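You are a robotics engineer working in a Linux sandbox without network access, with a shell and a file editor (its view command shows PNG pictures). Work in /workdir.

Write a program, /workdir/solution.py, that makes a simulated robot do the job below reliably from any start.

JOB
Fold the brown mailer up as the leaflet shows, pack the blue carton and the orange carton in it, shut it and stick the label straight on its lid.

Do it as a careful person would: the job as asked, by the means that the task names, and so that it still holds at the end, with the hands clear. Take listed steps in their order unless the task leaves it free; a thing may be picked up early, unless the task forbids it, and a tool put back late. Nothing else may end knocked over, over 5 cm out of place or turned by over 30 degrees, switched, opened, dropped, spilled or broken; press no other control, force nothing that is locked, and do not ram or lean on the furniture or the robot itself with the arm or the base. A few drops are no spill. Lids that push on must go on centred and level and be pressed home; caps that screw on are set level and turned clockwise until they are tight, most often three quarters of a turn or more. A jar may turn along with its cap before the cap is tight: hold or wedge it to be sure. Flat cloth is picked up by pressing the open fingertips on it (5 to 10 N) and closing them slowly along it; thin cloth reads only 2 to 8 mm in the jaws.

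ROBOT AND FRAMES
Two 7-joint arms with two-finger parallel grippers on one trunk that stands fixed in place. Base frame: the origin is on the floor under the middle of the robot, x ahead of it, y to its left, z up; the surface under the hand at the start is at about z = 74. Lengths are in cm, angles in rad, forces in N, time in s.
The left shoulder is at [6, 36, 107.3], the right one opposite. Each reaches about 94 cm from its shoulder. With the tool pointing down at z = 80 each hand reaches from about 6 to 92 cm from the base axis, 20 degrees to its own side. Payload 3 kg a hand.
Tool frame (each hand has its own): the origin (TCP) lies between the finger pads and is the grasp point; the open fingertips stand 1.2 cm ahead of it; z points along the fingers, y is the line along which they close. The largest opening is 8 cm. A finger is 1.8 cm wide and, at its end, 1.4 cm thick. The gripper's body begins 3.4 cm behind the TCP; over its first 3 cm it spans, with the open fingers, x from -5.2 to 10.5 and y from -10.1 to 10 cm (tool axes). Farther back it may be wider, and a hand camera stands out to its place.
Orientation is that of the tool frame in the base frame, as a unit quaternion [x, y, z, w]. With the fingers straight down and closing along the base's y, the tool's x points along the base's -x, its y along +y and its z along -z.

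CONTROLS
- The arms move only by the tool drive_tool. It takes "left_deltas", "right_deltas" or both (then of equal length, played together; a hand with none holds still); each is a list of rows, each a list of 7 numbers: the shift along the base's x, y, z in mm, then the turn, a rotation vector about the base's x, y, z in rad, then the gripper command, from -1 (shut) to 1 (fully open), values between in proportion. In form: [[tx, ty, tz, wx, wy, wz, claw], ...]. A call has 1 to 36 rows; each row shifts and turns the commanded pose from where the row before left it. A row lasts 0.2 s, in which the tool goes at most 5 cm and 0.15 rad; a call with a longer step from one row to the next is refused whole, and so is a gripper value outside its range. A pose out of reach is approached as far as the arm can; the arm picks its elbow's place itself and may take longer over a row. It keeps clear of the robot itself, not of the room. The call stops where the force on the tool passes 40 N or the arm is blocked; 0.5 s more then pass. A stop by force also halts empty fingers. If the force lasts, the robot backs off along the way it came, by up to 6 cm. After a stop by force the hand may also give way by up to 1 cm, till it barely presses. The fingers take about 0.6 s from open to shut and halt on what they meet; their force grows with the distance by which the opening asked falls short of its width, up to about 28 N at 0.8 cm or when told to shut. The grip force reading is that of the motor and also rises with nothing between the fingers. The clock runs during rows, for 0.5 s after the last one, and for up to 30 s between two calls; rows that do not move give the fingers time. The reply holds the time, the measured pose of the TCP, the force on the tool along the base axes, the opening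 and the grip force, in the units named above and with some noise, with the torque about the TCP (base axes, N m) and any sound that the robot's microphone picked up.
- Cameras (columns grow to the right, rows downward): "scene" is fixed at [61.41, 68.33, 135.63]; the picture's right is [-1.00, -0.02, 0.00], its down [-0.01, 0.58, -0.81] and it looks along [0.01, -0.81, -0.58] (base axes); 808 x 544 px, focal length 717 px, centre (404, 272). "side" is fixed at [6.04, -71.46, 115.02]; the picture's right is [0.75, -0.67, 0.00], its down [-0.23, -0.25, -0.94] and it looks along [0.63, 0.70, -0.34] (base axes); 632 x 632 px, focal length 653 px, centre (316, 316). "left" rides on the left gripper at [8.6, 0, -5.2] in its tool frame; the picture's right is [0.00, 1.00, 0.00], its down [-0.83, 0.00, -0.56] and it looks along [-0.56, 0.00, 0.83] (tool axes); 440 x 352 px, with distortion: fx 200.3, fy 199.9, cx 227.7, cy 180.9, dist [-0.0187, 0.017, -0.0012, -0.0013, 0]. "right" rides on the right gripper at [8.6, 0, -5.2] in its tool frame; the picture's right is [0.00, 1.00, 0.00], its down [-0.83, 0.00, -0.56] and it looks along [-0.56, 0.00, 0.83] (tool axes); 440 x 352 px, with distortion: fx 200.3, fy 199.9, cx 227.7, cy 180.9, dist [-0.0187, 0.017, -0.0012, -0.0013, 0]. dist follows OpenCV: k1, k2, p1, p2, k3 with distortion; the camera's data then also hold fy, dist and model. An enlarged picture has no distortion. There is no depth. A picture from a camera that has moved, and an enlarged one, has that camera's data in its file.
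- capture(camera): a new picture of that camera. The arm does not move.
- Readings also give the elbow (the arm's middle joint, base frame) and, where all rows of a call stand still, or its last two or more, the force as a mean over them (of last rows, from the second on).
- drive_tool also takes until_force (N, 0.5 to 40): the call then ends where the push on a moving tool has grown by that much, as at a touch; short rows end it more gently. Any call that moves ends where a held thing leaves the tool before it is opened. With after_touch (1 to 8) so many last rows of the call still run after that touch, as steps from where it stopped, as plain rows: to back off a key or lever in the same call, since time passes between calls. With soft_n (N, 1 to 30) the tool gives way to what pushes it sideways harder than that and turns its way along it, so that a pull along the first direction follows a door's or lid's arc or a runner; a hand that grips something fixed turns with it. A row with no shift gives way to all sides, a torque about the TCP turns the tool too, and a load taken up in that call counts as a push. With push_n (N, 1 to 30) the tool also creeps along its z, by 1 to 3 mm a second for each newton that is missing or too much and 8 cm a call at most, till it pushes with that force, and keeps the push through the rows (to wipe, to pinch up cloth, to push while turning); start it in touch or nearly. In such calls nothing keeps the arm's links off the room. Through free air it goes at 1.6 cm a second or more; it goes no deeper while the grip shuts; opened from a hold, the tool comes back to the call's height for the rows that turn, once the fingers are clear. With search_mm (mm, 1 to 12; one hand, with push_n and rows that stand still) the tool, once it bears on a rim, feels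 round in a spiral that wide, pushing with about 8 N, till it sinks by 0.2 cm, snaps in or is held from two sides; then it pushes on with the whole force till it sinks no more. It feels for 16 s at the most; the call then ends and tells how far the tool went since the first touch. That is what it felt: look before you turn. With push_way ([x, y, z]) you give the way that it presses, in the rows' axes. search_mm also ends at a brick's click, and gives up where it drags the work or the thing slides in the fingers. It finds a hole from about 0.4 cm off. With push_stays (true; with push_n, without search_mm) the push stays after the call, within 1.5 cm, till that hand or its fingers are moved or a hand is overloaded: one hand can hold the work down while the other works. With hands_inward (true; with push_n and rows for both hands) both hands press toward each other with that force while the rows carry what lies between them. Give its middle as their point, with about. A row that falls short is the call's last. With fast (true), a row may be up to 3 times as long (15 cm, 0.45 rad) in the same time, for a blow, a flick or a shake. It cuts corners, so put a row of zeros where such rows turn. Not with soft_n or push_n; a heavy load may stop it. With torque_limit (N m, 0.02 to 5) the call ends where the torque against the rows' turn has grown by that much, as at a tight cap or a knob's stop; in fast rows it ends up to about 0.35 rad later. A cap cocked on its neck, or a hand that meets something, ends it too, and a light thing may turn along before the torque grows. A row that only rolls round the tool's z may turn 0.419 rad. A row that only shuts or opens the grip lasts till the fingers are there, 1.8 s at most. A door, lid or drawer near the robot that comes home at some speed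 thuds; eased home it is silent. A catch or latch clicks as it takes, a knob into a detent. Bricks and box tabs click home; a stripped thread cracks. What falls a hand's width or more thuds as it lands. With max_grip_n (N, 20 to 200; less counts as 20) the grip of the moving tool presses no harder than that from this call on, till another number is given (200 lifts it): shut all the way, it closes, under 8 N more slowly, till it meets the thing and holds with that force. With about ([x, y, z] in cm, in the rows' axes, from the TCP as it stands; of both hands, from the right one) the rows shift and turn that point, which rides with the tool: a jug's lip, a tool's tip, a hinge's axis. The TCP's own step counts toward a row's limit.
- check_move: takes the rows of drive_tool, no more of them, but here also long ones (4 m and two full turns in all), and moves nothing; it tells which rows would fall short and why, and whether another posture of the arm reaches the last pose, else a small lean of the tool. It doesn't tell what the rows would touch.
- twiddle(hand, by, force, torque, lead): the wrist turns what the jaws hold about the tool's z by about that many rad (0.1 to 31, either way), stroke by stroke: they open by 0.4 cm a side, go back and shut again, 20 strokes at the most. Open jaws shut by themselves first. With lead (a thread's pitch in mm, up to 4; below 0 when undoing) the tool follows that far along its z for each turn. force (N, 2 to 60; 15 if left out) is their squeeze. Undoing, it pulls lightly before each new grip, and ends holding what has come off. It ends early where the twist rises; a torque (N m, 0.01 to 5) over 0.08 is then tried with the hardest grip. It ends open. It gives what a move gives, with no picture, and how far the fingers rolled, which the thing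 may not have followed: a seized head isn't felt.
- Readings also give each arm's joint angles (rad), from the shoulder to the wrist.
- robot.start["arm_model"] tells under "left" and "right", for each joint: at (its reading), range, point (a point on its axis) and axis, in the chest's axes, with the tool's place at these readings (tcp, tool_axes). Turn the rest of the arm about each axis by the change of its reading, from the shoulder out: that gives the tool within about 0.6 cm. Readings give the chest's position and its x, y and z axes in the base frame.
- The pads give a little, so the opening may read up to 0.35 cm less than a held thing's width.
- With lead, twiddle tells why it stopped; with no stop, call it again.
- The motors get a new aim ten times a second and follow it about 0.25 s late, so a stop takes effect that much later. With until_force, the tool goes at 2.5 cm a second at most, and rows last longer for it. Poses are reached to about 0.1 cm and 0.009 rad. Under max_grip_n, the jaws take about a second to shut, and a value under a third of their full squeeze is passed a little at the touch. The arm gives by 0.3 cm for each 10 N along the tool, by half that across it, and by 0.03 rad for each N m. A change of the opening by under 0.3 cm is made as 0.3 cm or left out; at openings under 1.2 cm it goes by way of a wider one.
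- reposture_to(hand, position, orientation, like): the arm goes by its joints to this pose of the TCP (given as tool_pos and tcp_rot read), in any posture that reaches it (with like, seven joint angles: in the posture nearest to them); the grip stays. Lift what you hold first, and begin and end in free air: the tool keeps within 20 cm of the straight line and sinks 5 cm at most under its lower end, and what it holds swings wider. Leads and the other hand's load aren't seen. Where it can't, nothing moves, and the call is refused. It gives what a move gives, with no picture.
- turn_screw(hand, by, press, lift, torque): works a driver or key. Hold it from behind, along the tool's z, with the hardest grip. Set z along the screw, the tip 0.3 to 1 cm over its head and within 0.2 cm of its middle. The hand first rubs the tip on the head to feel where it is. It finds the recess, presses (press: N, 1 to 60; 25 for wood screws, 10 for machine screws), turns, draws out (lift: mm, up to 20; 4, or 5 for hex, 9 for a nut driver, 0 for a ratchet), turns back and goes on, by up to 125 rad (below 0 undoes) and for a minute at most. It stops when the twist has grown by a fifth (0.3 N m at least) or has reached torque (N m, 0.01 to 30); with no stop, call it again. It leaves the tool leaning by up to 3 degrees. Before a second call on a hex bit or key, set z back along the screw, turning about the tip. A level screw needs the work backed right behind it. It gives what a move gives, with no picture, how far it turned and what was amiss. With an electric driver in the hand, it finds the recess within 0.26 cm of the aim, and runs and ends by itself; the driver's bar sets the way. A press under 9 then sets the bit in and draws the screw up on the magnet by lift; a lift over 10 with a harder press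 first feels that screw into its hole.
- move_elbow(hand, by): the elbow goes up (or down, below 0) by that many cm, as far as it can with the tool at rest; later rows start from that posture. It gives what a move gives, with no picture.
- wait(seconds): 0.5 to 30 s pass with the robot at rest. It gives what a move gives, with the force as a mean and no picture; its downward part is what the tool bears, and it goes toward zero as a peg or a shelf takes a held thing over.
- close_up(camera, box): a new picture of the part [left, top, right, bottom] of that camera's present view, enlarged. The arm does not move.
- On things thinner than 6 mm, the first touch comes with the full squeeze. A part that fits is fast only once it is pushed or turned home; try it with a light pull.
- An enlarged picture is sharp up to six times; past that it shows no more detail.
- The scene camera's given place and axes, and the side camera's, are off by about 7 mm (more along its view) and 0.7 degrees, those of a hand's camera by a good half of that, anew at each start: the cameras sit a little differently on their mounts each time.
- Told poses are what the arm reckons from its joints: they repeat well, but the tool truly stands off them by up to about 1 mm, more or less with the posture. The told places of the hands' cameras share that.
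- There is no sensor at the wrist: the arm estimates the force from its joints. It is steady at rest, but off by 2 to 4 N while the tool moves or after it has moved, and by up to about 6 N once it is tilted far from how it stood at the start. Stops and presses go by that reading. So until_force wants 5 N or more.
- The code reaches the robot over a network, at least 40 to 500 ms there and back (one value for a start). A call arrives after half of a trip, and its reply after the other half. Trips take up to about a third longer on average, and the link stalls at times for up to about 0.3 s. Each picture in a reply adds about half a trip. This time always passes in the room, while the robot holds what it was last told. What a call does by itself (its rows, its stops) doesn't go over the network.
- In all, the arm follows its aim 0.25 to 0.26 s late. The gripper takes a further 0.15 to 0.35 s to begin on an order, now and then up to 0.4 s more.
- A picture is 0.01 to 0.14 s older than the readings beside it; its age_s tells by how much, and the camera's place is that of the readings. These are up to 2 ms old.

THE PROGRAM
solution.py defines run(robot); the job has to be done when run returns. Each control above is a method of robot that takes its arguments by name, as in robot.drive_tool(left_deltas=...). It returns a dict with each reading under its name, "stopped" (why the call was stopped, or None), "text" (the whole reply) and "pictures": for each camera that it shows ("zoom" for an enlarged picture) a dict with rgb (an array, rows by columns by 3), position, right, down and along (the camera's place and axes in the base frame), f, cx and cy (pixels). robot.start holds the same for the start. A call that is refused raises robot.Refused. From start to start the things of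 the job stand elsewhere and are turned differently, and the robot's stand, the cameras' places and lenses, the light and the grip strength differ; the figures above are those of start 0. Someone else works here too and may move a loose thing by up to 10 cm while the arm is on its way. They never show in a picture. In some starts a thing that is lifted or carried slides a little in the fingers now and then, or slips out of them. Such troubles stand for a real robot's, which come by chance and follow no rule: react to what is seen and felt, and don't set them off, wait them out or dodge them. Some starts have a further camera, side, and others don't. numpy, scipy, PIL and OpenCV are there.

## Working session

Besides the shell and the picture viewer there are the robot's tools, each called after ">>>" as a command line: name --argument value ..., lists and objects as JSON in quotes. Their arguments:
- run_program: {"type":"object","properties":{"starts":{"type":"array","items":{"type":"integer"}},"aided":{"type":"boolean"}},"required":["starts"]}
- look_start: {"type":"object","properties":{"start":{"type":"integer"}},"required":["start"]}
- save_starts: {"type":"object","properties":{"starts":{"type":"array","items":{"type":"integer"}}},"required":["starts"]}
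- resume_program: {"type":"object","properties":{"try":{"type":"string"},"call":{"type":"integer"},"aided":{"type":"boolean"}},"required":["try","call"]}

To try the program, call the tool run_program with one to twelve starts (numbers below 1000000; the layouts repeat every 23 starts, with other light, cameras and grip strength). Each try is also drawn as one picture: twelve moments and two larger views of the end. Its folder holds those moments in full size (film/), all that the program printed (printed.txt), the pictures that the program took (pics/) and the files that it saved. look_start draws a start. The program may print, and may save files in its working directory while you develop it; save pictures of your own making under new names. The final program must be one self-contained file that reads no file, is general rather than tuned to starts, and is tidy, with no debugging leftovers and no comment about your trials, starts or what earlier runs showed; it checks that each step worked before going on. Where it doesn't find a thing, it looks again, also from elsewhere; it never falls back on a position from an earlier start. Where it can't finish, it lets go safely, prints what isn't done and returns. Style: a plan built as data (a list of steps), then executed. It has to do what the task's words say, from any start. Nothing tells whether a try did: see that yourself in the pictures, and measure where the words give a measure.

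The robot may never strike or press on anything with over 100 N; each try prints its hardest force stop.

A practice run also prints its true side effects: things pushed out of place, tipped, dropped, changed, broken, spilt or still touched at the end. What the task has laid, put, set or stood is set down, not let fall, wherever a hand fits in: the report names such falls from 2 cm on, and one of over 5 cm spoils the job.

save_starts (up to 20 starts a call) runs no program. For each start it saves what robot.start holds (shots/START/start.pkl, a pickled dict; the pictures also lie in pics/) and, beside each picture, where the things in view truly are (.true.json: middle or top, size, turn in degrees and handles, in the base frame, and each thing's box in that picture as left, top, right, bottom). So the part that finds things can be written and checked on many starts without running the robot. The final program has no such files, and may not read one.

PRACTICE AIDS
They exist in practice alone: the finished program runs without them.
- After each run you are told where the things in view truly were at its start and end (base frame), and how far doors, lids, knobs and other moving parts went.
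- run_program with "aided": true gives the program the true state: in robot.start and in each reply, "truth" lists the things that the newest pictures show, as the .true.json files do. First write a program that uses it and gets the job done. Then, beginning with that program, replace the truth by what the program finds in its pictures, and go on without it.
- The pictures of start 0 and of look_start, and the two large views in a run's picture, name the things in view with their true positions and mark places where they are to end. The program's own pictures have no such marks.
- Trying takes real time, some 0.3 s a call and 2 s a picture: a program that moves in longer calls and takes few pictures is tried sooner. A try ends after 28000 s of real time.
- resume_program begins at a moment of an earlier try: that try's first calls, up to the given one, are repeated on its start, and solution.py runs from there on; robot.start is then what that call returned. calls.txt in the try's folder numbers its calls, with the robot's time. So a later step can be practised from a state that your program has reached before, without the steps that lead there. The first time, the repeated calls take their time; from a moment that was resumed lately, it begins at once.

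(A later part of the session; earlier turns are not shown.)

```bash
cd /workdir && cat src/p8.py
```

```text
# ---------------------------------------------------------------- the job

TABLE_HEIGHT = 74.0
HOME_X = 63.0
CARTON_SLOTS = {"blue": -4.0, "orange": 2.5}
LABEL_X = 3.0
SIDE_CREASES = ("outer", "top", "inner")
TUCKING = ((46, 87), (50, 90), (54, 98), (58, 107), (62, 114), (65, 114), (68, 108), (72, 102))


class Job:
    """What is known of the things on the table, and the actions that fold and pack the mailer."""

    def __init__(self, robot):
        self.robot, self.arms = robot, Arms(robot)
        self.mounts, self.views, self.overviews = {}, [], 0
        self.box, self.cartons, self.label = {}, {}, None
        self.table = self.obstacles = self.keep_out = None
        self.places, self.clicks_before = {}, {}
        self.parked, self.packed, self.locked = set(), set(), set()

    # ------------------------------------------------ moving in the mailer's frame

    def move(self, hand, way, other_way=None, **options):
        """Move one hand, or both, through right-hand poses of the mailer's frame."""
        frame, ways = Frame(**self.box), {hand: way, OTHER[hand]: other_way}
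        self.arms.move({hand: [frame.pose(pose.on(hand)) for pose in way]
                        for hand, way in ways.items() if way}, **options)

    def here(self, hand):
        return Frame(**self.box).local_pose(self.arms.aim[hand]).on(hand)

    def go_home(self):
        """Both hands go up, out and to where their cameras see the mailer."""
        middle = Frame(**self.box).point(SPIN_CENTRE)[1] if self.box else 0
        frame, ways = Frame(HOME_X, np.clip(middle, -26, 10), TABLE_HEIGHT, FACING), {}
        for hand in HANDS:
            now = frame.local_pose(self.arms.aim[hand]).on(hand)
            raised = now.level(max(now.at[2], 14))
            ways[hand] = [frame.pose(pose.on(hand))
                          for pose in (raised, raised.shifted(x=max(20 - raised.at[0], 0)), HOME)]
        try:
            self.arms.move(ways, dwell=0.2)
        except Trouble:
            self.let_go()
            for hand in HANDS:
                self.arms.reposture(hand, ways[hand][-1])
            self.arms.move({hand: way[-1:] for hand, way in ways.items()}, dwell=0.2)
        for hand in HANDS:
            self.arms.settle(hand)
            self.arms.square_elbow(hand)

    def let_go(self):
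        """Lower a held carton, open fingers that hold something, and draw each low hand back."""
        self.arms.settle("right")
        if self.holds_carton():
            self.arms.feel("right", self.arms.aim["right"].level(TABLE_HEIGHT + 1), 2.5)
        for hand in HANDS:
            self.arms.settle(hand)
            now = self.arms.pose(hand)
            if now.at[2] < TABLE_HEIGHT + 18:
                gap = min(now.gap + 1.5, 8) if now.gap > 0.15 else 0
                with suppress(Trouble):
                    self.arms.move({hand: [now.opened(gap)]}, dwell=0.6)
                    self.arms.move({hand: [Pose(now.at - 8 * now.rot.apply(Z), now.rot, gap)]}, 8)
                self.arms.settle(hand)

    def hold_down(self, hand, pose, force=16):
        self.confirm(hand)
        self.land(hand, pose, force)

    def land(self, hand, pose, force):
        """Land the open fingertips on the card and keep it pressed to the table."""
        self.move(hand, [pose.shifted(z=0.6)], speed=8)
        self.arms.feel(hand, Frame(**self.box).pose(pose.shifted(z=-0.6).on(hand)))
        self.arms.press(hand, force, 1)

    def take_wall(self, hand, grip, other_way=None):
        """Come from above and in front, and shut the fingers on the front wall."""
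        before = grip.shifted(y=-2).opened(6)
        self.move(hand, [before.shifted(x=8, z=12), before.shifted(z=7)], other_way)
        self.confirm(hand)
        self.move(hand, [before, grip.opened(2)], speed=10)
        self.move(hand, [grip], dwell=0.2)
        if not 0.08 < self.arms.pose(hand).gap < 0.7:
            raise Trouble("the front wall is not between the fingers")

    def leave_wall(self, hand):
        grip = self.here(hand).opened(2)
        self.move(hand, [grip], dwell=0.4)
        self.move(hand, [grip.shifted(y=-0.3, z=3.2), grip.shifted(y=-2, z=7)], speed=12)

    # ------------------------------------------------ looking

    def capture(self, camera):
        self.arms.call(self.robot.capture, camera=camera)
        return View(camera, self.arms.reading["pictures"][camera], self.mounts.get(camera, np.zeros(6)))

    def overview(self):
        """Pictures of the whole table from several places, each time from new ones."""
        views = [self.capture("scene")]
        sway = (0, 8, -8)[self.overviews % 3]
        self.overviews += 1
        for x, y, z, yaw, lean in ((48, 26, 35, 0, 0), (60, 28, 33, 45, 0), (63, 21, 32, 100, 12)):
            self.arms.move({hand: [Pose(vec(x + sway / 2, sway - 5 - s * y, TABLE_HEIGHT + z),
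                                        attitude(s * yaw, 0, s * lean), 8)] for hand, s in SIGN.items()},
                           dwell=0.2)
            views += [self.capture(hand) for hand in HANDS]
        return views

    def survey(self):
        """Find the things, the table and what is in the way, and choose where to work."""
        views = self.overview()
        self.box = find_mailer(views, dict(z=TABLE_HEIGHT, yaw=0), 180)
        self.go_home()
        views += [self.capture(hand) for hand in HANDS]
        self.calibrate(views)
        self.table, edge = find_table(views, TABLE_HEIGHT)
        around = self.table & (room_left(footprint(mailer_solids(self.box))) > 1.5)
        self.cartons = {colour: find_carton(views, colour, TABLE_HEIGHT, around) for colour in CARTON_SLOTS}
        self.label = find_label(views, TABLE_HEIGHT, around)
        cartons = footprint([block(*CARTON)(carton)[0] for carton in self.cartons.values()])
        hidden = around & (from_above(views, "table", TABLE_HEIGHT) == 0) & (room_left(cartons) > 2.5)
        self.obstacles = (ndimage.binary_opening(hidden, iterations=2)
                          | footprint(block(*LABEL, 0)(self.label) + feeder_top(self.label)))
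        site, bench, self.keep_out = choose_sites(self.box, edge, self.table, self.obstacles, self.cartons)
        self.places = dict(edge=site, bench=bench, packing=bench, closing=closing_place(site, bench, self.obstacles))

    def calibrate(self, views):
        """Fit the flat mailer, and with it the cameras' mounts, to the pictures."""
        fit, match = fit_outline(views, [view.mask("card") for view in views], mailer_solids, self.box,
                                 dict(x=2, y=2, yaw=4) | mount_errors(views, 0.4), (14, 10, 6, 4, 3, 2, 2))
        if match < 0.5:
            raise Trouble("the mailer's outline is not as expected")
        self.box = {name: fit[name] for name in self.box}
        for view in views:
            view.mount = self.mounts[view.camera] = view.mount + [fit[view.camera, i] for i in range(6)]

    def look(self):
        """Measure the mailer's place and folds; if it is not found, search the table and look again."""
        loose = [name for name in PANELS if name in self.box and name not in self.locked]
        for least in (0.55, 0.45, 0.35):
            self.go_home()
            self.views = [self.capture(hand) for hand in HANDS]
            box, match = track_mailer(self.views, self.box, loose)
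            if match > least:
                self.box = box
                return self.note_locks()
            self.box = find_mailer(self.overview(), self.box, 80 if loose else 180)
        raise Trouble("the mailer does not look as it should")

    def note_locks(self):
        """A locked side no longer moves, and with two of them neither do the front and back walls."""
        sides = [side for side in HANDS if self.side_is_locked(side)]
        self.locked = {f"{side} {name}" for side in sides for name in (*SIDE_CREASES, "front ear", "back ear")}
        self.locked |= {"front", "back"} if len(sides) == 2 else set()
        self.box.update(dict.fromkeys(self.locked, 90))

    def confirm(self, *hands):
        """Make sure, just before a touch, that the mailer is still where it was."""
        box, match = fit_mailer([self.capture(hand) for hand in hands], self.box, ())
        if match < 0.25 or not is_near(box, self.box, 0.9, 0.9, 4):
            raise Trouble("the mailer has moved")

    def is_at(self, place, along=2.2, across=4, turned=8):
        return is_near(self.box, self.places[place], along, across, turned)

    # ------------------------------------------------ cartons

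    def room(self):
        return room_left(self.obstacles | raised_panels(self.box))

    def make_room(self, carton):
        """Draw the mailer aside if the carton lies too close to its walls for the hand."""
        if (raised_panels(self.box) & (np.linalg.norm(GRID - [carton["x"], carton["y"]], axis=2) < 11)).any():
            self.places["packing"] = dict(self.places["bench"], y=self.box["y"] + 11)
            self.go_home()
            self.carry("packing")
            self.look()

    def pick(self, colour):
        """Take the carton, looking at it from close above until it is seen to stay; returns the grip."""
        for _ in range(4):
            before = self.cartons[colour]
            self.make_room(before)
            above = Frame(**before).pose(carton_grip(before, self.room())).opened(8).shifted(z=10)
            self.arms.move({"right": [above.level(self.arms.aim["right"].at[2]), above]}, dwell=0.2)
            carton = self.cartons[colour] = self.find_again(colour)
            if math.hypot(carton["x"] - before["x"], carton["y"] - before["y"]) < 2:
                grip = carton_grip(carton, self.room())
                self.grasp(Frame(**carton).pose(grip), 2.4)
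                return grip
            self.arms.move({"right": [self.arms.aim["right"].level(TABLE_HEIGHT + HOME.at[2])]})
        raise Trouble("the carton does not stay in one place")

    def pick_inside(self, colour, grip):
        """Take hold again of a carton that has slipped into the mailer."""
        self.move("right", [grip.shifted(y=-2).level(z).opened(8) for z in (20, 13)], dwell=0.2)
        x, _, _ = find_packed([self.capture("right")], colour, self.box)
        grip = grip.shifted(x=np.clip(x, -3, 3) - grip.at[0])
        self.move("right", [grip.level(8).opened(grip.gap + 1.8)])
        self.grasp(Frame(**self.box).pose(grip), 1.8)

    def grasp(self, pose, play):
        wide, tight = pose.opened(min(pose.gap + play, 8)), pose.opened(pose.gap - 0.8)
        self.arms.move({"right": [wide.shifted(z=1.8)]}, 12)
        if self.arms.feel("right", wide, 2.5):
            raise Trouble("a finger has landed on the carton")
        self.arms.move({"right": [tight]}, dwell=0.4)
        self.arms.move({"right": [tight.shifted(z=1.5)]}, 10)
        self.check_carton_held()

    def find_again(self, colour):
        """Where the carton is now, seen from the right hand or else in an overview."""
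        around = self.table & ~self.obstacles & ~footprint(mailer_solids(self.box))
        try:
            return find_carton([self.capture("right")], colour, TABLE_HEIGHT, around)
        except Trouble:
            self.go_home()
            carton = find_carton(self.overview(), colour, TABLE_HEIGHT, around)
            self.go_home()
            return carton

    def holds_carton(self):
        return self.arms.pose("right").gap > max(self.arms.aim["right"].gap + 0.3, CARTON[0] - 0.5)

    def check_carton_held(self):
        if not self.holds_carton():
            raise Trouble("the carton is not in the fingers")

    def set_down(self, pose):
        self.check_carton_held()
        self.arms.move({"right": [pose.shifted(z=1.2)]}, 8)
        self.check_carton_held()
        self.arms.feel("right", pose.shifted(z=-0.8))
        landed = self.arms.aim["right"].opened(min(pose.gap + 1.5, 8))
        self.arms.move({"right": [landed]}, dwell=0.4)
        self.arms.move({"right": [landed.shifted(z=2.5)]}, 10)

    def out_of_the_way(self, colour):
        return colour in self.parked or lies_clear(self.cartons[colour], self.keep_out)

    def park(self, colour, grip=None):
        """Put the carton on the nearest free spot that the work does not need."""
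        grip, room = grip or self.pick(colour), self.room()
        held = self.arms.aim["right"].shifted(z=1.5)
        place, _ = parking_place(colour, self.cartons, self.keep_out, self.table, room)
        goals = [Frame(**dict(place, yaw=place["yaw"] + turn)).pose(grip).opened(held.gap) for turn in (0, 180)]
        goal = max(goals, key=lambda goal: min(comfort("right", goal, room), 1) - (goal.rot * held.rot.inv()).magnitude() / 9)
        self.arms.move({"right": [held, goal.shifted(z=3)]})
        self.check_carton_held()
        self.cartons[colour] = place
        self.set_down(goal)
        self.parked.add(colour)

    def is_inside(self, colour):
        return area_seen(self.views, colour, self.box, rectangle(-7.5, 7.5, -5, 5), CARD + CARTON[2]) > 5

    def is_packed(self, colour):
        return colour in self.packed and self.is_inside(colour)

    def fetch(self, colour, goal):
        """Carry the carton low round the lid, then over the side wall to above its goal."""
        grip = self.pick(colour)
        if grip.at[2] < 2 or grip.gap > CARTON[0]:
            self.park(colour, grip)
            raise Trouble("the carton had to be laid out better first")
        held = self.here("right").level(4.8)
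        x, y, z = held.at
        self.move("right", [held, held._replace(at=vec(max(x, 25), min(y, 13), z)), goal._replace(at=vec(25, -3, z))])
        self.check_carton_held()
        self.confirm("left")
        self.move("right", [goal._replace(at=vec(20, -2, 8.7)), goal.shifted(y=-1.2).level(8.7), goal.level(7)])

    def pack(self, colour):
        """Lower the carton in where the fingers have room, and push it on to its place."""
        slot = CARTON_SLOTS[colour]
        goal = Pose(vec(np.clip(slot, -2.5, 2.5), -0.2, 2 + CARD), stance(), CARTON[0] - 0.8)
        if self.is_inside(colour):
            self.pick_inside(colour, goal.opened(CARTON[0]))
        else:
            self.fetch(colour, goal)
        self.set_down(Frame(**self.box).pose(goal))
        self.packed.add(colour)
        if slot < goal.at[0]:
            pusher = goal.opened(0).shifted(x=4.3, z=0.2)
            self.move("right", [pusher.shifted(z=2.5), pusher, pusher.shifted(x=slot + 3.65 - pusher.at[0]),
                                pusher.shifted(x=-1.5)], speed=8)
        self.move("right", [self.here("right").level(8), goal.shifted(y=-2).level(14).opened(8)])

    # ------------------------------------------------ the folds

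    def slide(self):
        """Cage the flat mailer between two fingertips and slide it toward the table's edge."""
        cage, route = choose_slide(self.box, self.places["edge"], room_left(self.obstacles))

        def poses(states, slack):
            holds = {hand: in_nook(states, *hold, slack) for hand, hold in cage.items()}
< truncated lines 300-334 >
        self.take_wall("left", grip, [Pose(vec(25, 14, 16), stance(), 0), start.shifted(7, 0, 4)])
        self.move("left", [grip.turned(about(Y, tilt), 20 * X) for tilt in (6, 12, 17)],
                  [start.shifted(x=6)], speed=8, dwell=0.4)
        self.box.update({"back": 42, "lid": 5, "left wing": 0, "right wing": 5})
        self.move("right", [start], speed=8)
        resting = grip.turned(about(X, 13), vec(0, -FLOOR_EDGE, -0.2))
        self.move("left", [resting], speed=5, dwell=0.2)
        self.move("left", [resting.opened(3)], dwell=0.4)
        self.move("left", [resting.opened(3).shifted(y=-1.5).level(10), ON_FLOOR.shifted(z=9)], speed=15)
        self.move("left", [ON_FLOOR.shifted(z=2.2)], speed=10)
        self.arms.feel("left", Frame(**self.box).pose(ON_FLOOR.shifted(z=-0.6).on("left")))
        self.arms.press("left", 16, 1.4)
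        self.move("right", [*map(behind_lid, steps(26, 92, 9))], speed=10, dwell=2)
        self.move("right", [*map(behind_lid, steps(92, 36, 10)), behind_lid(34).shifted(x=8)], speed=12)
        self.arms.ease_off("left")

    def fold_back(self):
        """Bend the back wall over by the lid and press it down, so that it springs back to upright."""
        first = max(self.box["back"] + self.box.get("lid", 0) / 2 - 14, 28)
        start = behind_lid(first)
        self.move("left", [ON_FLAP.shifted(z=10), ON_FLAP.shifted(z=5)],
                  [Pose(vec(26, 12, 18), stance(), 0), start.shifted(9, 0, 2)])
        self.hold_down("left", ON_FLAP, 20)
        self.box.update({"back": 86, "left back ear": -15, "right back ear": -15})
        self.move("right", [start.shifted(x=5), *map(behind_lid, steps(first, 145, 8)), ON_BACK_WALL], speed=9)
        self.arms.press("right", 24, 7, Frame(**self.box).turn.apply([0, -0.45, -0.89]))
        self.arms.ease_off("right", 1.5)
        self.move("right", [*map(behind_lid, steps(130, 68, 10)), behind_lid(66).shifted(9, 0, 2)], speed=12)
        self.arms.ease_off("left")

    def carry(self, place):
        """Draw the mailer to one of its places by the front wall."""
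        grip = wall_grip(3, self.box["front"])
        self.take_wall("right", grip)
        self.move("right", [grip.shifted(z=0.3)], speed=5)
        self.box.update(self.places[place])
        self.move("right", [grip.shifted(z=0.3), grip], speed=10, spin=20)
        self.leave_wall("right")

    def fold_ears(self, hand):
        """Sweep this side's ears inward, well past square, while the other hand holds its flap."""
        walls = {end: np.clip(self.box[name], 78, 88) for end, name in ((1, "back"), (-1, "front"))}
        start = on_ear(1, -30, walls[1])
        self.move(hand, [Pose(vec(24, 6, 18), stance(30, 15), 8), start.shifted(5, 0, 9)],
                  [ON_FLAP.shifted(z=10), ON_FLAP.shifted(z=5)])
        self.hold_down(OTHER[hand], ON_FLAP)
        self.box.update({f"{hand} back ear": 86, f"{hand} front ear": 86})
        self.move(hand, [start.shifted(x=5), start.shifted(x=2.5), start], speed=12)
        self.move(hand, [on_ear(1, fold, walls[1]) for fold in steps(0, 150, 13)], speed=6, dwell=5)
        rest, start = on_ear(1, 78, walls[1]), on_ear(-1, -28, walls[-1])
        self.move(hand, [on_ear(1, fold, walls[1]) for fold in steps(150, 78, 18)]
                  + [rest.shifted(0, -0.5, 2), rest.shifted(1, -1.5, 7)], speed=12)
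        self.move(hand, [start.shifted(0, -1, 8), start.shifted(y=-1), start])
        self.move(hand, [on_ear(-1, fold, walls[-1]) for fold in steps(-28, 145, 12)], speed=7, dwell=5)
        self.move(hand, [on_ear(-1, fold, walls[-1]) for fold in steps(145, 70, 18)]
                  + [on_ear(-1, 70, walls[-1]).shifted(z=8)], speed=12)
        self.arms.ease_off(OTHER[hand])

    def side_turn(self, hand):
        """How far the side flap's three creases are folded in all."""
        return sum(self.box.get(f"{hand} {name}", 0) for name in SIDE_CREASES)

    def has_clicked(self, hand):
        return self.arms.clicks > self.clicks_before.get(hand, math.inf)

    def side_is_locked(self, hand):
        return self.has_clicked(hand) and self.side_turn(hand) > 240

    def fold_side(self, hand):
        """Fold the side flap over the ears, roll its inner wall down and lock it."""
        outer, turn = self.box.get(f"{hand} outer", 0), self.side_turn(hand)
        self.take_wall(OTHER[hand], SIDE_GRIP)
        if turn < 240:
            self.clicks_before[hand] = self.arms.clicks
            if self.side_is_locked(OTHER[hand]) or self.box.get("lid", 0) > 2:
                self.nudge_lid(hand, -1, 38)
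            else:
                self.nudge_lid(hand, 1, 20)
        self.box.update({f"{hand} {name}": 90 for name in SIDE_CREASES})
        if turn < 100:
            self.hook_flap(hand, (outer + turn) / 2)
        if turn < 240:
            start = flap_roll(80)
            self.move(hand, [start.shifted(4, 0, 4), start.shifted(4, 0, -1.2), start.shifted(-2, 0, -0.5),
                             *map(flap_roll, steps(115, 150, 12))], speed=12)
            self.move(hand, [flap_roll(turn) for turn in steps(150, 240, 7)], speed=5)
        else:
            self.move(hand, [astride_side(8.3, 0, 4).level(12), astride_side(8.3, 0, 4)], speed=12)
        self.lock_side(hand)

    def nudge_lid(self, hand, way, lean):
        """Push the lid forward, which rights the back wall, or backward, out of a flap's way."""
        start = lid_nudge(way, -28)
        self.move(hand, [start.shifted(10, 0, 4), start.shifted(8, 0, 2), start])
        self.move(hand, [lid_nudge(way, angle) for angle in steps(-28, lean, 12)], speed=8, dwell=2)
        self.move(hand, [lid_nudge(way, angle) for angle in steps(lean, -15, 18)]
                  + [lid_nudge(way, -15).shifted(10, 0, 2)], speed=14)

    def hook_flap(self, hand, first):
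        """Tilt the mailer to get a finger under the side flap, and bend the flap over the ears."""
        tilt, pivot = max(14 - first, 0), 9 if self.side_is_locked(OTHER[hand]) else 20

        def finger(turn, angle):
            return flap_hook(turn).turned(about(Y, -angle), -pivot * X)

        def holder(angle):
            return SIDE_GRIP.turned(about(Y, angle), pivot * X)

        start = finger(first, tilt)
        self.move(hand, [start.shifted(4, 0, 7), start.shifted(4, 0, 2)])
        self.move(hand, [start.shifted(4, 0, -0.5)], [holder(angle) for angle in steps(0, tilt, 5)], speed=8, dwell=0.4)
        self.move(hand, [start.shifted(z=-0.5), start], speed=8)
        shares = steps(0, 1, 0.15)[1:]
        self.move(hand, [finger(first + 55 * share, tilt * (1 - share)) for share in shares],
                  [holder(tilt * (1 - share)) for share in shares], speed=6)
        self.move(hand, [flap_hook(turn) for turn in steps(first + 55, 190, 11)], speed=7, dwell=2)
        self.move(hand, [*map(flap_hook, steps(190, 100, 18)), flap_hook(100).shifted(2, 0, 3.5)], speed=12)

    def lock_side(self, hand):
        """Press the doubled wall's tabs home; if they do not click, again with the back wall righted."""
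        holder = OTHER[hand]
        self.press_side(hand)
        if not self.has_clicked(hand):
            self.leave_wall(holder)
            start = lid_nudge(1, -28)
            self.move(holder, [start.shifted(9, -8, 4), start.shifted(8, 0, 2), start])
            self.move(holder, [lid_nudge(1, angle) for angle in steps(-28, 14, 12)], speed=6)
            self.press_side(hand)
            self.move(holder, [lid_nudge(1, -15), lid_nudge(1, -15).shifted(10, 0, 2)], speed=12)
        self.move(hand, [self.here(hand).opened(7)], dwell=0.6)
        self.move(hand, [astride_side(8.5, 0, 7).level(10)], speed=12)
        if self.here(holder).at[2] < 6:
            self.leave_wall(holder)

    def press_side(self, hand):
        """Squeeze the doubled wall while rocking it, then press it down with the palm."""
        self.move(hand, [astride_side(8.05, -2, 2.3)], speed=3, dwell=0.2)
        with suppress(Trouble):
            self.move(hand, [astride_side(8.2, 3, 1.2), astride_side(8.4, 7, 0.5), astride_side(8.5, 12, 0.3),
                             astride_side(8.5, 0, 0.3)], speed=1, spin=9)
        self.move(hand, [astride_side(8.5, 0, 0.7)], speed=3, spin=20, dwell=0.4)
        self.arms.press(hand, 28, 2.4)
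        self.arms.ease_off(hand, 0.7)

    def fold_wing(self, hand):
        """Sweep the wing forward and squeeze it against the lid."""
        start = on_wing(-25)
        self.take_wall(OTHER[hand], wall_grip(3),
                       [Pose(vec(27, 6, 22), stance(0, 20), 7), start.shifted(8, 0, 6)])
        self.box[f"{hand} wing"] = 85
        self.move(hand, [start.shifted(x=4), start], speed=12)
        self.move(hand, [on_wing(fold) for fold in steps(0, 135, 15)], speed=8)
        self.move(hand, [wing_squeeze(3.6), wing_squeeze(1.9)], speed=5, dwell=1.6)
        self.move(hand, [on_wing(130), on_wing(100), on_wing(70), on_wing(70).shifted(x=3)], speed=10)
        self.move(hand, [self.here(hand).shifted(x=10)], speed=15)
        self.leave_wall(OTHER[hand])

    def kink_tuck(self):
        """Take the tuck flap deep between the fingers and bend it forward."""
        fold = self.box.get("tuck", 0)
        start = tuck_grip(self.box.get("lid", 0), fold)
        self.move("left", [start.opened(8).shifted(x=10, z=7), start.opened(8).shifted(z=7)])
        self.confirm("left")
        self.box.update(lid=0, tuck=25)
        self.move("left", [start.opened(8)], speed=8)
        self.move("left", [start], dwell=0.2)
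        self.move("left", [tuck_grip(-2, angle).shifted(z=-0.3) for angle in steps(fold, 52, 9)],
                  speed=4, spin=20, dwell=2)
        self.move("left", [tuck_grip(-2, 40), tuck_grip(-2, 28)], speed=6)
        self.move("left", [tuck_grip(-2, 28).opened(8)], dwell=0.6)
        self.move("left", [tuck_grip(-2, 28).opened(8).shifted(y=-1.5, z=7)], speed=12)

    def fold_tuck(self):
        """Fold the kinked tuck flap down with the palm."""
        fold = self.box["tuck"]
        start = on_tuck_edge(self.box.get("lid", 0), fold).shifted(z=0.6)
        self.move("left", [start.shifted(x=10, z=6), start.shifted(z=6)])
        self.confirm("left")
        self.box.update(lid=2, tuck=48)
        self.move("left", [start], speed=8)
        self.move("left", [on_tuck_edge(4, angle) for angle in steps(fold + 10, 90, 9)], speed=3, dwell=1.6)
        self.move("left", [*(on_tuck_edge(4, angle) for angle in (75, 60, 45)), on_tuck_edge(4, 45).shifted(z=7)],
                  speed=10)

    def shut_lid(self):
        """Steer the tuck flap in behind the front wall, against a backstop, and press the lid home."""
        lid, fold = self.box["lid"], self.box["tuck"] - 3
        marks = [(lid + 12 * share ** 1.5, fold + (84 - fold) * share) for share in steps(0, 1, 0.34)]
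        marks += [(angle, 85) for angle in range(18, 43, 6) if angle > lid + 14]
        way = [steer(*mark, np.interp(mark[0], [0, 30], [10, 20])) for mark in marks]
        self.move("left", [way[0].shifted(8, 0.5, 5), way[0].shifted(0, 0.5, 4.2)],
                  [Pose(vec(26, 10, 18), stance(0, 20), 0), BACKSTOP.shifted(8, 3, 3), BACKSTOP.shifted(1, 2, 0)])
        self.confirm("left")
        self.box.update(lid=90, tuck=90)
        self.move("left", way, [BACKSTOP.shifted(1, 2, 0)] * min(len(way) - 1, 4) + [BACKSTOP], speed=6)
        self.move("left", [steer(angle, tuck) for angle, tuck in TUCKING if angle > marks[-1][0]], speed=3.5)
        self.move("left", [lid_push(lid) for lid in (72, 76, 80, 85, 89)], speed=5)
        self.move("left", [lid_push(89).level(12)], [BACKSTOP.shifted(1, 2, 0), BACKSTOP.shifted(10, 3, 6)], speed=10)
        thumb = Pose(vec(-1, -3.5, 6.65), stance(90), 0)
        self.move("left", [thumb.level(10), thumb], speed=6, dwell=2)

    # ------------------------------------------------ the label

    def label_is_on(self):
        return all(area_seen([view], "white", self.box, rectangle(-1, 7, -5, 5), LID_HINGE[2]) > 22
                   for view in self.views)

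    def see_label(self):
        """Look at the feeder from close above; tells whether the label lies on it."""
        above = Pose(vec(-2, -3, 14), about(X, 14) * stance(-90), 8)
        self.arms.move({"left": [Frame(**self.label).pose(above)]}, dwell=0.4)
        label = find_label_near(self.capture("left"), self.label)
        self.label = label or self.label
        return label is not None

    def take_label(self):
        """Pinch the label's overhanging end and peel it off its feeder."""
        def pinch(y, z, gap):
            rot = about(X, 33) * stance(-90)
            return Frame(**self.label).pose(Pose(vec(0, y, z) + gap / 2 * about(X, 33).apply(Y), rot, gap))

        if not self.see_label():
            self.go_home()
            self.label = find_label(self.overview(), TABLE_HEIGHT, self.table & ~raised_panels(self.box))
            self.go_home()
            if not self.see_label():
                raise Trouble("there is no label on the feeder")
        self.arms.move({"left": [pinch(-8, 8, 2.8), pinch(-8, 0.1, 2.8)]})
        self.arms.move({"left": [pinch(-3.9, 0.1, 2.8)]}, 5)
        self.arms.move({"left": [pinch(-3.5, 0.8, 1.6)]}, 2, dwell=0.4)
        self.arms.kept_shut = "left"
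        with suppress(Trouble):
            self.arms.move({"left": [pinch(-3.3, 1.4, 0)]}, 2, dwell=0.4)
        self.arms.move({"left": [pinch(-3.5, 2.5, 0), pinch(-4, 4.5, 0), pinch(-5, 7.5, 0), pinch(-6, 10.5, 0)]}, 3)
        if self.see_label():
            self.arms.kept_shut = None
            raise Trouble("the label is still on its feeder")

    def stick_label(self):
        """Lay the label from its free end, hold it down, let go and press it on."""
        if not self.arms.kept_shut:
            self.take_label()
        laid = label_laying(1, -LABEL_X, 7.7)
        start = label_laying(0, -LABEL_X, 7.7)
        self.move("left", [Pose(vec(0, -3, 21), stance(90), 0), start.shifted(z=6)],
                  [dab(LABEL_X, 2.5).shifted(16, 6, 10)])
        self.confirm("left", "right")
        self.move("left", [start.shifted(z=1)], speed=8)
        self.move("left", [start, laid], speed=3)
        hold = dab(LABEL_X, 2.3)
        self.move("right", [hold.shifted(6, 3, 4), hold.shifted(z=1)])
        self.move("right", [hold.shifted(z=-0.25)], speed=2, dwell=0.6)
        opened, self.arms.kept_shut = laid.shifted(0, 0.55, 0.45).opened(1.4), None
        self.move("left", [opened], speed=2, dwell=0.6)
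        self.move("left", [opened.shifted(y=-3.5)], speed=2)
        self.move("left", [opened.shifted(0, -8, 5), HOME.opened(0)], speed=15)
        for x, y in ((0, 0), (0, -2.6), (-1.4, -2.6), (1.4, -2.6), (1.4, 2.6), (-1.4, 2.6)):
            press = dab(LABEL_X + x, y)
            self.move("right", [self.here("right").shifted(z=1), press.shifted(z=0.7), press.shifted(z=-0.3)],
                      speed=5, dwell=0.4)
```

```bash
cd /workdir && sed -n 296,338p src/p8.py; cat src/p9.py; cat src/p5.py
```

```text
        cage, route = choose_slide(self.box, self.places["edge"], room_left(self.obstacles))

        def poses(states, slack):
            holds = {hand: in_nook(states, *hold, slack) for hand, hold in cage.items()}
            return {hand: [hold._replace(at=at) for at in hold.at] for hand, hold in holds.items()}

        self.arms.move({hand: [pose.shifted(z=17), pose.shifted(z=9)] for hand, (pose,) in poses(route[:1], 0.9).items()})
        self.confirm(*cage)
        landing = poses([self.box], 0.9)
        self.arms.move({hand: [pose.shifted(z=0.7)] for hand, (pose,) in landing.items()}, 12)
        rises = {}
        for hand, (pose,) in landing.items():
            self.arms.feel(hand, pose.shifted(z=-0.8))
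            rises[hand] = max(self.arms.pose(hand).at[2] - pose.at[2], 0.04) + SOLE_CLEARANCE
            self.arms.move({hand: [pose.shifted(z=rises[hand])]})
        if max(rises.values()) > 0.8 * CARD + SOLE_CLEARANCE:
            raise Trouble("a finger has landed on the mailer")
        self.arms.move({hand: [pose.shifted(z=rises[hand]) for pose in way + poses(route[-1:], 0.7)[hand]]
                        for hand, way in poses(route, 0.2).items()}, 8)
        self.box.update(route[-1])

    def fold_front(self):
        """Fold the overhanging front wall well past upright, so that it springs back to upright."""
        hand, fold = "right" if self.box["y"] > 0 else "left", self.box.get("front", 0)
        rest, start = on_card(1.5, 1.5, stance(180, back=26)), ramp(fold - 12)
        self.move(hand, [start.shifted(10, -6, 16), start.shifted(0, -6, 10)],
                  [rest.shifted(10, 0, 14), rest.shifted(z=5)])
        self.hold_down(OTHER[hand], rest, 20)
        self.move(hand, [start.shifted(y=-4), start], speed=15)
        self.box.update({"front": 85, "left front ear": -15, "right front ear": -15})
        self.move(hand, [ramp(angle) for angle in steps(fold, 140, 10)], speed=8)
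        self.arms.press(hand, 24, 7)
        self.arms.ease_off(hand, 1.5)
        self.move(hand, [self.here(hand).shifted(0, -1.5, 1.5), ramp(80).shifted(0, -3, 6)], speed=12)
        self.arms.ease_off(OTHER[hand])

    def raise_back(self):
        """Tilt the mailer by its front wall, get a finger under the lid, and raise the back wall."""
        grip, start = wall_grip(3, self.box["front"]), behind_lid(26)
        self.take_wall("left", grip, [Pose(vec(25, 14, 16), stance(), 0), start.shifted(7, 0, 4)])
        self.move("left", [grip.turned(about(Y, tilt), 20 * X) for tilt in (6, 12, 17)],
                  [start.shifted(x=6)], speed=8, dwell=0.4)
        self.box.update({"back": 42, "lid": 5, "left wing": 0, "right wing": 5})

# ---------------------------------------------------------------- the plan

Step = namedtuple("Step", "title action done place tries", defaults=(None, 3))


def make_plan(job):
    """The steps in their order: the action, the test that it has been achieved, and the mailer's place for it."""
    def folded(least, *panels):
        return lambda: all(job.box.get(panel, 0) > least for panel in panels)

    plan = [Step("find the things", job.survey, lambda: bool(job.places))]
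    plan += [Step(f"move the {colour} carton aside", partial(job.park, colour), partial(job.out_of_the_way, colour),
                  tries=5) for colour in CARTON_SLOTS]
    plan += [
        Step("slide the mailer to the table's edge", job.slide, partial(job.is_at, "edge", 0.9, 2.5, 4.5), tries=8),
        Step("fold the front wall up", job.fold_front, folded(78, "front")),
        Step("raise the back wall", job.raise_back, folded(28, "back")),
        Step("fold the back wall up", job.fold_back, folded(78, "back")),
        Step("draw the mailer to the bench", partial(job.carry, "bench"), partial(job.is_at, "bench", 2, 3, 5)),
    ]
    plan += [Step(f"fold the {side} ears in", partial(job.fold_ears, side),
                  folded(62, f"{side} front ear", f"{side} back ear"), "bench") for side in HANDS[::-1]]
    plan += [Step(f"fold and lock the {side} side", partial(job.fold_side, side),
                  partial(job.side_is_locked, side), "bench") for side in HANDS]
    plan += [Step(f"pack the {colour} carton", partial(job.pack, colour), partial(job.is_packed, colour), "packing", 6)
             for colour in CARTON_SLOTS]
    plan += [Step(f"fold the {side} wing", partial(job.fold_wing, side), folded(62, f"{side} wing"), "bench")
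             for side in HANDS]
    plan += [
        Step("draw the mailer to the middle", partial(job.carry, "closing"), partial(job.is_at, "closing", 2, 2.5, 7)),
        Step("kink the tuck flap", job.kink_tuck, folded(17, "tuck"), "closing"),
        Step("fold the tuck flap", job.fold_tuck, folded(38, "tuck"), "closing"),
        Step("shut the lid", job.shut_lid, folded(82, "lid")),
        Step("stick the label on", job.stick_label, job.label_is_on),
    ]
    return plan


def carry_out(job, step):
    """Try a step until it is seen to be achieved."""
    for _ in range(step.tries):
        if step.done():
            return
        try:
            if step.place and not job.is_at(step.place):
                job.carry(step.place)
                job.look()
            step.action()
        except Trouble as trouble:
            print(f"Could not {step.title} this time: {trouble}.")
            job.let_go()
        if job.box:
            job.look()
    if not step.done():
        raise Trouble("every try has failed")


def run(robot):
    job = Job(robot)
    plan = make_plan(job)
    for number, step in enumerate(plan):
        try:
            carry_out(job, step)
        except Trouble as trouble:
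            print(f"Stopped: {trouble}. Not done: {'; '.join(step.title for step in plan[number:])}.")
            with suppress(Trouble):
                job.let_go()
            return
    print("The mailer is folded, packed, shut and labelled.")

# ---------------------------------------------------------------- the arms

ROW_TIME = 0.2
ROWS_PER_CALL = 36


def shoulder(hand):
    return vec(6, -36 * SIGN[hand])


def spare_reach(hand, pose):
    """How much farther from the shoulder the wrist could go."""
    x, y, z = pose.rot.inv().apply(vec(*shoulder(hand), 107.3) - pose.at).T
    return 71.9 - np.hypot(np.hypot(x, y) - 8.8, z + 21)


def blend(hand, first, last, share):
    """A pose on the way between two poses; the fingers take their last opening at once."""
    start, end = yaw_and_lean(hand, first.rot), yaw_and_lean(hand, last.rot)
    return Pose(first.at + (last.at - first.at) * share,
                attitude(*(start + (end - start) * share)), last.gap)


def duration(hand, first, last, speed, spin):
    turns = [blend(hand, first, last, share).rot for share in np.linspace(0, 1, 7)]
    sharpest = max((b * a.inv()).magnitude() for a, b in zip(turns, turns[1:]))
    return max(np.linalg.norm(last.at - first.at) / speed, math.degrees(sharpest) * 6 / spin)


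def row(first, last):
    shift, turn = (last.at - first.at) * 10, (last.rot * first.rot.inv()).as_rotvec()
    return [float(value) for value in (*shift, *turn, np.clip(last.gap / 4 - 1, -1, 1))]


class Arms:
    """Takes the hands through poses of the base frame and keeps the newest readings."""

    def __init__(self, robot):
        self.robot, self.reading, self.clicks = robot, robot.start, 0
        self.aim = {hand: self.pose(hand) for hand in HANDS}
        self.kept_shut = None

    def pose(self, hand):
        return Pose(vec(*self.reading[f"{hand}_tool_pos"]),
                    Rotation.from_quat(self.reading[f"{hand}_tcp_rot"]),
                    self.reading[f"{hand}_grip_width"])

    def settle(self, hand):
        """Count the next rows from where the hand really is."""
        self.aim[hand] = self.pose(hand).opened(self.aim[hand].gap)

    def call(self, control, **arguments):
        """Run one control; returns why it ended early, if it did."""
        try:
            reply = control(**arguments)
        except self.robot.Refused as refusal:
            raise Trouble(f"the robot refused: {refusal}") from None
        self.reading = {**self.reading, **reply}
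        self.clicks += str(reply.get("heard")).count("click")
        return reply["stopped"] or ("a pose is out of reach" if "out of reach" in reply["text"] else None)

    def move(self, ways, speed=22, spin=42, dwell=0, **options):
        """Take each hand through its list of poses, the hands keeping step with each other."""
        ways = {hand: [pose.opened(0) for pose in way] if hand == self.kept_shut else way
                for hand, way in ways.items()}
        track = [{hand: self.aim[hand] for hand in ways}]
        for index in range(max(map(len, ways.values()))):
            legs = {hand: (hand, track[-1][hand], way[min(index, len(way) - 1)])
                    for hand, way in ways.items()}
            seconds = max(duration(*leg, speed, spin) for leg in legs.values())
            track += [{hand: blend(*leg, share) for hand, leg in legs.items()}
                      for share in steps(0, 1, ROW_TIME / max(seconds, 1e-3))[1:]]
        track += track[-1:] * round(dwell / ROW_TIME)
        for first in range(0, len(track) - 1, ROWS_PER_CALL):
            part = track[first:first + ROWS_PER_CALL + 1]
            rows = {f"{hand}_deltas": [row(a[hand], b[hand]) for a, b in zip(part, part[1:])]
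                    for hand in ways}
            stop = self.call(self.robot.drive_tool, **rows, **options)
            self.aim.update(part[-1])
            if stop:
                for hand in ways:
                    self.settle(hand)
                if "left the tool" not in stop:
                    raise Trouble(stop)
                rest = track[first + int(re.search(r"row (\d+)", stop)[1]):]
                self.move({hand: [poses[hand] for poses in rest] for hand in ways},
                          speed, spin, **options)
                return

    def feel(self, hand, goal, speed=1.5):
        """Move toward the goal until the hand meets something; tells whether it did."""
        try:
            self.move({hand: [goal]}, speed, until_force=6)
        except Trouble:
            return True
        return False

    def press(self, hand, force, seconds, way=-Z):
        """Push with this force, and keep pushing after the call."""
        rows = [row(self.aim[hand], self.aim[hand])] * min(round(seconds / ROW_TIME), ROWS_PER_CALL)
        stop = self.call(self.robot.drive_tool, **{f"{hand}_deltas": rows}, push_n=force,
                         push_way=[float(part) for part in way], push_stays=True)
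        self.settle(hand)
        if stop:
            raise Trouble(stop)

    def ease_off(self, hand, rise=2.5):
        """End a push by lifting the hand."""
        self.move({hand: [self.aim[hand].shifted(z=rise)]}, 10, dwell=0.2)
        self.settle(hand)

    def square_elbow(self, hand):
        """Bring the elbow back over the line from shoulder to hand, if it has drifted."""
        if abs(self.reading[f"{hand}_joint angles"][2]) > 0.45:
            self.reposture(hand, self.aim[hand])

    def reposture(self, hand, pose):
        out = pose.at[:2] - shoulder(hand)
        bearing = math.atan2(out[1], out[0])
        roll = bearing - math.radians(yaw_and_lean(hand, pose.rot)[0])
        like = [SIGN[hand] * bearing, 0.2, 0, 1.95, 0, 1.0, SIGN[hand] * roll]
        self.call(self.robot.reposture_to, hand=hand, position=pose.at.tolist(),
                  orientation=pose.rot.as_quat().tolist(), like=like)
        self.settle(hand)
```

```bash
cd /workdir && cat src/p6.py; cat src/p1.py
```

```text
# ---------------------------------------------------------------- hand poses for the folds
# All in the mailer's frame and for the right hand. A fold is 0 when flat and 90 when upright.

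FLOOR_EDGE = 5.42
LID_HINGE = vec(0, 5.42, 5.43)
OUTER, INNER = -1, 1


def stance(yaw=0, out=0, back=0):
    """A downward hand, camera in front at yaw 0 and outside at 90, leaning out and back."""
    return about(Z, 90) * attitude(yaw, back, -out)


def fingertips(gap, fingers=(OUTER, INNER), thickness=1.35):
    """The corners of these fingers' end blocks, in the tool frame."""
    return np.array([(x, finger * (gap / 2 + y), z) for finger in fingers
                     for x in (-0.9, 0.9) for y in (0, thickness) for z in (-0.4, 1.2)])


def touching(point, normal, rot, gap=0, corners=None, soft=0.3):
    """The pose in which the foremost of these corners rest on a plane, near the point."""
    corners = rot.apply(fingertips(gap) if corners is None else corners)
    heights = corners @ normal
    weights = np.exp((heights.min() - heights) / soft)
    contact = weights @ corners / weights.sum()
    return Pose(point - contact + normal * (contact @ normal - heights.min()), rot, gap)


def on_wall(end, fold, x, reach):
    """A point on the outside of the front (end -1) or back (end 1) wall, and its normal."""
    c, s = cos_sin(fold)
    normal = vec(0, end * s, -c)
    return vec(x, end * (FLOOR_EDGE + reach * c), CARD / 2 + reach * s) + normal * CARD / 2, normal


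def on_lid(fold, x, reach, inward=0):
    c, s = cos_sin(fold)
    return LID_HINGE + vec(x, -reach * s - inward * c, reach * c - inward * s)


def on_card(x, y, rot):
    """Open fingertips on a panel that lies flat."""
    return touching(vec(x, y, CARD), Z, rot, 8)


HOME = Pose(vec(24, 0, 20), stance(90, out=20), 8)
SIDEWAYS = stance(-90, out=68)
ON_FLOOR = on_card(0, -0.8, stance(back=-8))
ON_FLAP = on_card(17, 0, stance(90, out=24))


def ramp(fold):
    """Closed fingers that raise the overhanging front wall from below."""
    lean = np.interp(fold, [40, 110], [25, 35])
    rot = stance(back=-lean)
    if fold < 90 - lean:
        depth = np.interp(fold, [0, 60], [2.2, 1.5])
        return Pose(on_wall(-1, fold, 3, 5.28)[0] - rot.apply([-0.9, 0, 1.2 - depth]), rot, 0)
    return touching(*on_wall(-1, fold, 3, np.interp(fold, [65, 110], [4.05, 4.2])), rot)


def wall_grip(x, fold=88, out=0):
    """Fingers shut on the front wall."""
    c, s = cos_sin(fold)
    return Pose(vec(x, -FLOOR_EDGE - 4 * c, CARD / 2 + 4 * s),
                about(X, 90 - fold) * stance(90, out), 0)


SIDE_GRIP = wall_grip(6, out=24)


def behind_lid(fold):
    """Closed fingers that raise the back wall, first by the lid's wing, then close to the lid's hinge."""
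    x, reach, swing, out, yaw = (np.interp(fold, [55, 90, 110, 125, 146], values) for values in (
        [10.4, 10, 8, 7, 6.5], [11.9, 11, 9, 7.6, 6.5], [0, 20, 30, 35, 40], [68, 65, 50, 42, 30], [-90, -50, -22, -5, 28]))
    return touching(*on_wall(1, fold, x, reach), about(Z, swing) * stance(yaw, out))


ON_BACK_WALL = touching(*on_wall(1, 143, 5.5, 4.4), behind_lid(146).rot)


def on_ear(end, fold, wall):
    """A finger that sweeps the front (end -1) or back (end 1) ear inward."""
    wall = np.interp(fold, [0, 25, 75, 105, 150], [wall, 90, 88, wall + 2, wall])
    (cw, sw), (c, s) = cos_sin(wall), cos_sin(fold)
    up, inward = vec(0, end * cw, sw), vec(0, -end * sw, cw)
    along, normal = c * X + s * inward, s * X - c * inward
    if end < 0:
        rot, gap, corners = stance(0, 17, -3), 0, fingertips(0)
        height = np.interp(fold, [30, 105, 150], [1.7, 2.6, 2.2])
    else:
        rot = stance(np.interp(fold, [0, 25, 55, 85, 145], [62, 50, 33, 23, 13]),
                     np.interp(fold, [0, 25, 55, 100], [29, 24, 15, 10]),
                     -np.interp(fold, [0, 25, 100, 145], [13, 19, 16, 18]))
        gap, corners, height = 8, fingertips(8, [OUTER]), 2.2
    point = vec(8.55, end * FLOOR_EDGE, CARD / 2) + (height + 0.7) * up + 3.6 * along
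    pose = touching(point + normal * CARD / 2, normal, rot, gap, corners, 0.6)
    return pose.level(height - CARD / 2 - rot.apply(corners)[:, 2].min())


def on_flap(turn, reach, y):
    """A point on the outside of the inner wall, once that has turned so far, and its normal."""
    def heading(angle):
        c, s = cos_sin(angle)
        return vec(c, 0, s)

    outer, normal = min(turn, 90), heading(turn - 90)
    crease = vec(8.87, y, CARD / 2) + 5.2 * heading(outer) + 0.76 * heading((outer + turn) / 2)
    return crease + reach * heading(turn) + normal * CARD / 2, normal


def flap_hook(turn):
    """The outer finger under the side flap, raising it and bending it over the ears."""
    rot = stance(out=np.interp(turn, [0, 65, 110, 180], [42, 22, 18, 20]))
    gap = np.interp(turn, [30, 90], [4.5, 2.2])
    reach = np.interp(turn, [0, 90, 130, 180], [3.7, 3.8, 3.6, 3.1])
    return touching(*on_flap(turn, reach, -0.6), rot, gap, fingertips(gap, [OUTER], 0.7))


def flap_roll(turn):
    """The inner finger rolls the inner wall down while the outer one backs the outer wall."""
    rot, gap = stance(out=np.interp(turn, [80, 120, 190, 250], [22, 14, 12, 0])), 3.0
    contact = on_flap(turn, np.interp(turn, [220, 260], [3.7, 3.05]), -0.4)
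    for _ in range(6):
        pose = touching(*contact, rot, gap, fingertips(gap, [INNER]), 0.4)
        pad = (pose.at + rot.apply(fingertips(gap, [OUTER], 0.7)))[:, 0].min()
        gap = max(gap + np.interp(turn, [185, 220], [9.8, 9.1]) - pad, 4.6 if turn < 190 else 1.1)
    return pose


def astride_side(x, out, gap):
    """Fingers on both faces of a doubled side wall."""
    return Pose(vec(x, -0.4, 3.1), stance(out=out), gap)


def lid_nudge(way, lean):
    """Closed fingers that push the upright lid forward (way 1) or backward (-1) by its wing."""
    return touching(on_lid(way * lean, 9.7, 7.8, -way * CARD / 2),
                    on_lid(way * lean, 0, 0, -way) - LID_HINGE, stance(90, out=26))


def on_wing(fold):
    """The front finger of a sideways hand, sweeping the wing forward."""
    lid = np.interp(fold, [-5, 10, 70, 100, 130], [-5, 5, 2, -6, -10])
    c, s = cos_sin(fold)
    normal = s * X - c * (on_lid(lid, 0, 0, 1) - LID_HINGE)
    point = on_lid(lid, 7.75 + 3.2 * c, 6.6, 3.2 * s) + normal * CARD / 2
    return touching(point, normal, SIDEWAYS, 7, fingertips(7, [OUTER]), 0.5)


def wing_squeeze(gap):
    """Both fingers squeeze the folded wing against the lid."""
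    return Pose(vec(6.1, on_lid(-6, 0, 6.6, (gap - CARD) / 2)[1], on_wing(140).at[2]), SIDEWAYS, gap)


def on_tuck(lid, fold, reach):
    """A point on the outside of the tuck flap, and its normal."""
    c, s = cos_sin(lid + fold)
    normal = vec(0, c, s)
    return on_lid(lid, 0, 10.45) + reach * vec(0, -s, c) + normal * CARD / 2, normal


def tuck_grip(lid, fold):
    """Fingers shut on the tuck flap, their tips near its crease."""
    point, normal = on_tuck(lid, fold, 1.7)
    return Pose(point - normal * CARD / 2 - X, stance(90, back=-lid - fold), 0)


def on_tuck_edge(lid, fold):
    """The palm on the tuck flap's free edge."""
    rot = stance(90, back=-np.interp(fold, [20, 90], [0, 10]))
    return Pose(on_tuck(lid, fold, 4.7)[0] + vec(-1, 0.6, 0) + 3.55 * rot.apply(Z), rot, 8)


def steer(lid, fold, lean=None):
    """The front fingertip on the tuck flap, the back one on the lid or, with lean, above it."""
    tip = on_tuck(lid, fold, 2.7)[0]
    span = on_lid(lid, 0, 5, -CARD / 2) - tip
    lean = math.degrees(math.atan2(-span[2], span[1])) if lean is None else lean
    gap, (c, s) = np.linalg.norm(span), cos_sin(lean)
    return Pose(tip + vec(-1, gap / 2 * c + 1.2 * s, 1.2 * c - gap / 2 * s), stance(90, back=lean), gap)


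def lid_push(lid):
    """The back fingertip alone pushes the lid down."""
    return Pose(on_lid(lid, -1, 5, -CARD / 2) + vec(0, -4, 1.2), stance(90), 8)


BACKSTOP = touching(vec(5.3, 5.57, 4.1), Y, about(Z, 22) * SIDEWAYS, soft=0.1)


def label_laying(share, x, hang, lean=38):
    """The label's free end touches the shut lid at share 0; at 1 it lies on it."""
    c, s = cos_sin(lean)
    top, clearance = LID_HINGE[2] + CARD / 2, 1.2 * c + 1.35 * s + 0.15
    end = LABEL[1] / 2 - 0.2
    first = vec(x, end - hang * s, top + hang * c)
    last = vec(x, end - hang + clearance / c * (1 - s), top + clearance)
    return Pose(first + (last - first) * share, about(X, lean) * stance(90), 0)


def dab(x, y):
    """Closed fingers that come from the back and side and rest on the shut lid."""
    return touching(vec(x, y, LID_HINGE[2] + CARD / 2), Z, about(Z, 35) * stance(90, out=52))
"""Fold a mailer box, pack two cartons in it, shut it and stick a label on its lid.

Lengths are in cm, angles in degrees. Most hand poses are written in the frame of
the thing that is worked on. The mailer's frame has its origin on the table under
the middle of the floor panel, x to the right along the long side, y toward the
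lid and z up. Poses are written for the right hand and mirrored for the left one.
"""
import math
import re
from collections import namedtuple
from contextlib import suppress
from functools import partial
from itertools import product

import cv2
import numpy as np
from scipy import ndimage
from scipy.spatial.transform import Rotation

HANDS = ("left", "right")
SIGN = {"left": -1, "right": 1}
OTHER = {"left": "right", "right": "left"}
X, Y, Z = np.eye(3)


class Trouble(Exception):
    """A step did not come out as it should."""


# ---------------------------------------------------------------- frames and poses

def vec(*values):
    return np.array(values, float)


def cos_sin(angle):
    return math.cos(math.radians(angle)), math.sin(math.radians(angle))


def wrap(angle, period=360):
    return (angle + period / 2) % period - period / 2


def about(axis, angle):
    return Rotation.from_rotvec(np.asarray(axis) * math.radians(angle))


def steps(first, last, stride):
    """Evenly spaced values from first to last, at most a stride apart."""
    return np.linspace(first, last, 1 + max(1, math.ceil(abs(last - first) / stride)))


def is_near(state, place, along, across, turned):
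    return (abs(state["x"] - place["x"]) < along and abs(state["y"] - place["y"]) < across
            and abs(wrap(state["yaw"] - place["yaw"])) < turned)


def attitude(yaw=0, lean_x=0, lean_y=0):
    """A downward hand turned by yaw, its wrist leaning toward the base's x and y."""
    lean = Rotation.from_rotvec(np.radians([-lean_y, lean_x, 0]))
    return lean * about(Z, yaw) * about(Y, 180)


def yaw_and_lean(hand, rot):
    """The arguments of attitude, with the yaw on the branch this hand's wrist can take."""
    up = -rot.apply(Z)
    across = math.hypot(up[0], up[1])
    lean = up[:2] / max(across, 1e-12) * math.degrees(math.atan2(across, up[2]))
    ahead = -(Rotation.from_rotvec(np.radians([lean[1], -lean[0], 0])) * rot).apply(X)
    middle = 65 * SIGN[hand]
    return vec(middle + wrap(math.degrees(math.atan2(ahead[1], ahead[0])) - middle), *lean)


class Pose(namedtuple("Pose", "at rot gap")):
    """Place and orientation of the tool, and the opening of its fingers."""

    def shifted(self, x=0, y=0, z=0):
        return self._replace(at=self.at + vec(x, y, z))

    def level(self, z):
        return self._replace(at=vec(self.at[0], self.at[1], z))

    def opened(self, gap):
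        return self._replace(gap=gap)

    def turned(self, turn, pivot):
        return Pose(pivot + turn.apply(self.at - pivot), turn * self.rot, self.gap)

    def on(self, hand):
        """A right-hand pose as it is for this hand."""
        if hand == "right":
            return self
        flip = np.diag([-1.0, 1, 1])
        rot = Rotation.from_matrix(flip @ self.rot.as_matrix() @ np.diag([1.0, -1, 1]))
        return Pose(flip @ self.at, rot, self.gap)


class Frame:
    """An upright frame, given by the x, y, z and yaw of a thing's state."""

    def __init__(self, x, y, z, yaw, **_):
        self.origin, self.turn = vec(x, y, z), about(Z, yaw)

    def point(self, points):
        return self.origin + self.turn.apply(points)

    def local_point(self, points):
        return self.turn.inv().apply(points - self.origin)

    def pose(self, pose):
        return Pose(self.point(pose.at), self.turn * pose.rot, pose.gap)

    def local_pose(self, pose):
        return Pose(self.local_point(pose.at), self.turn.inv() * pose.rot, pose.gap)
```

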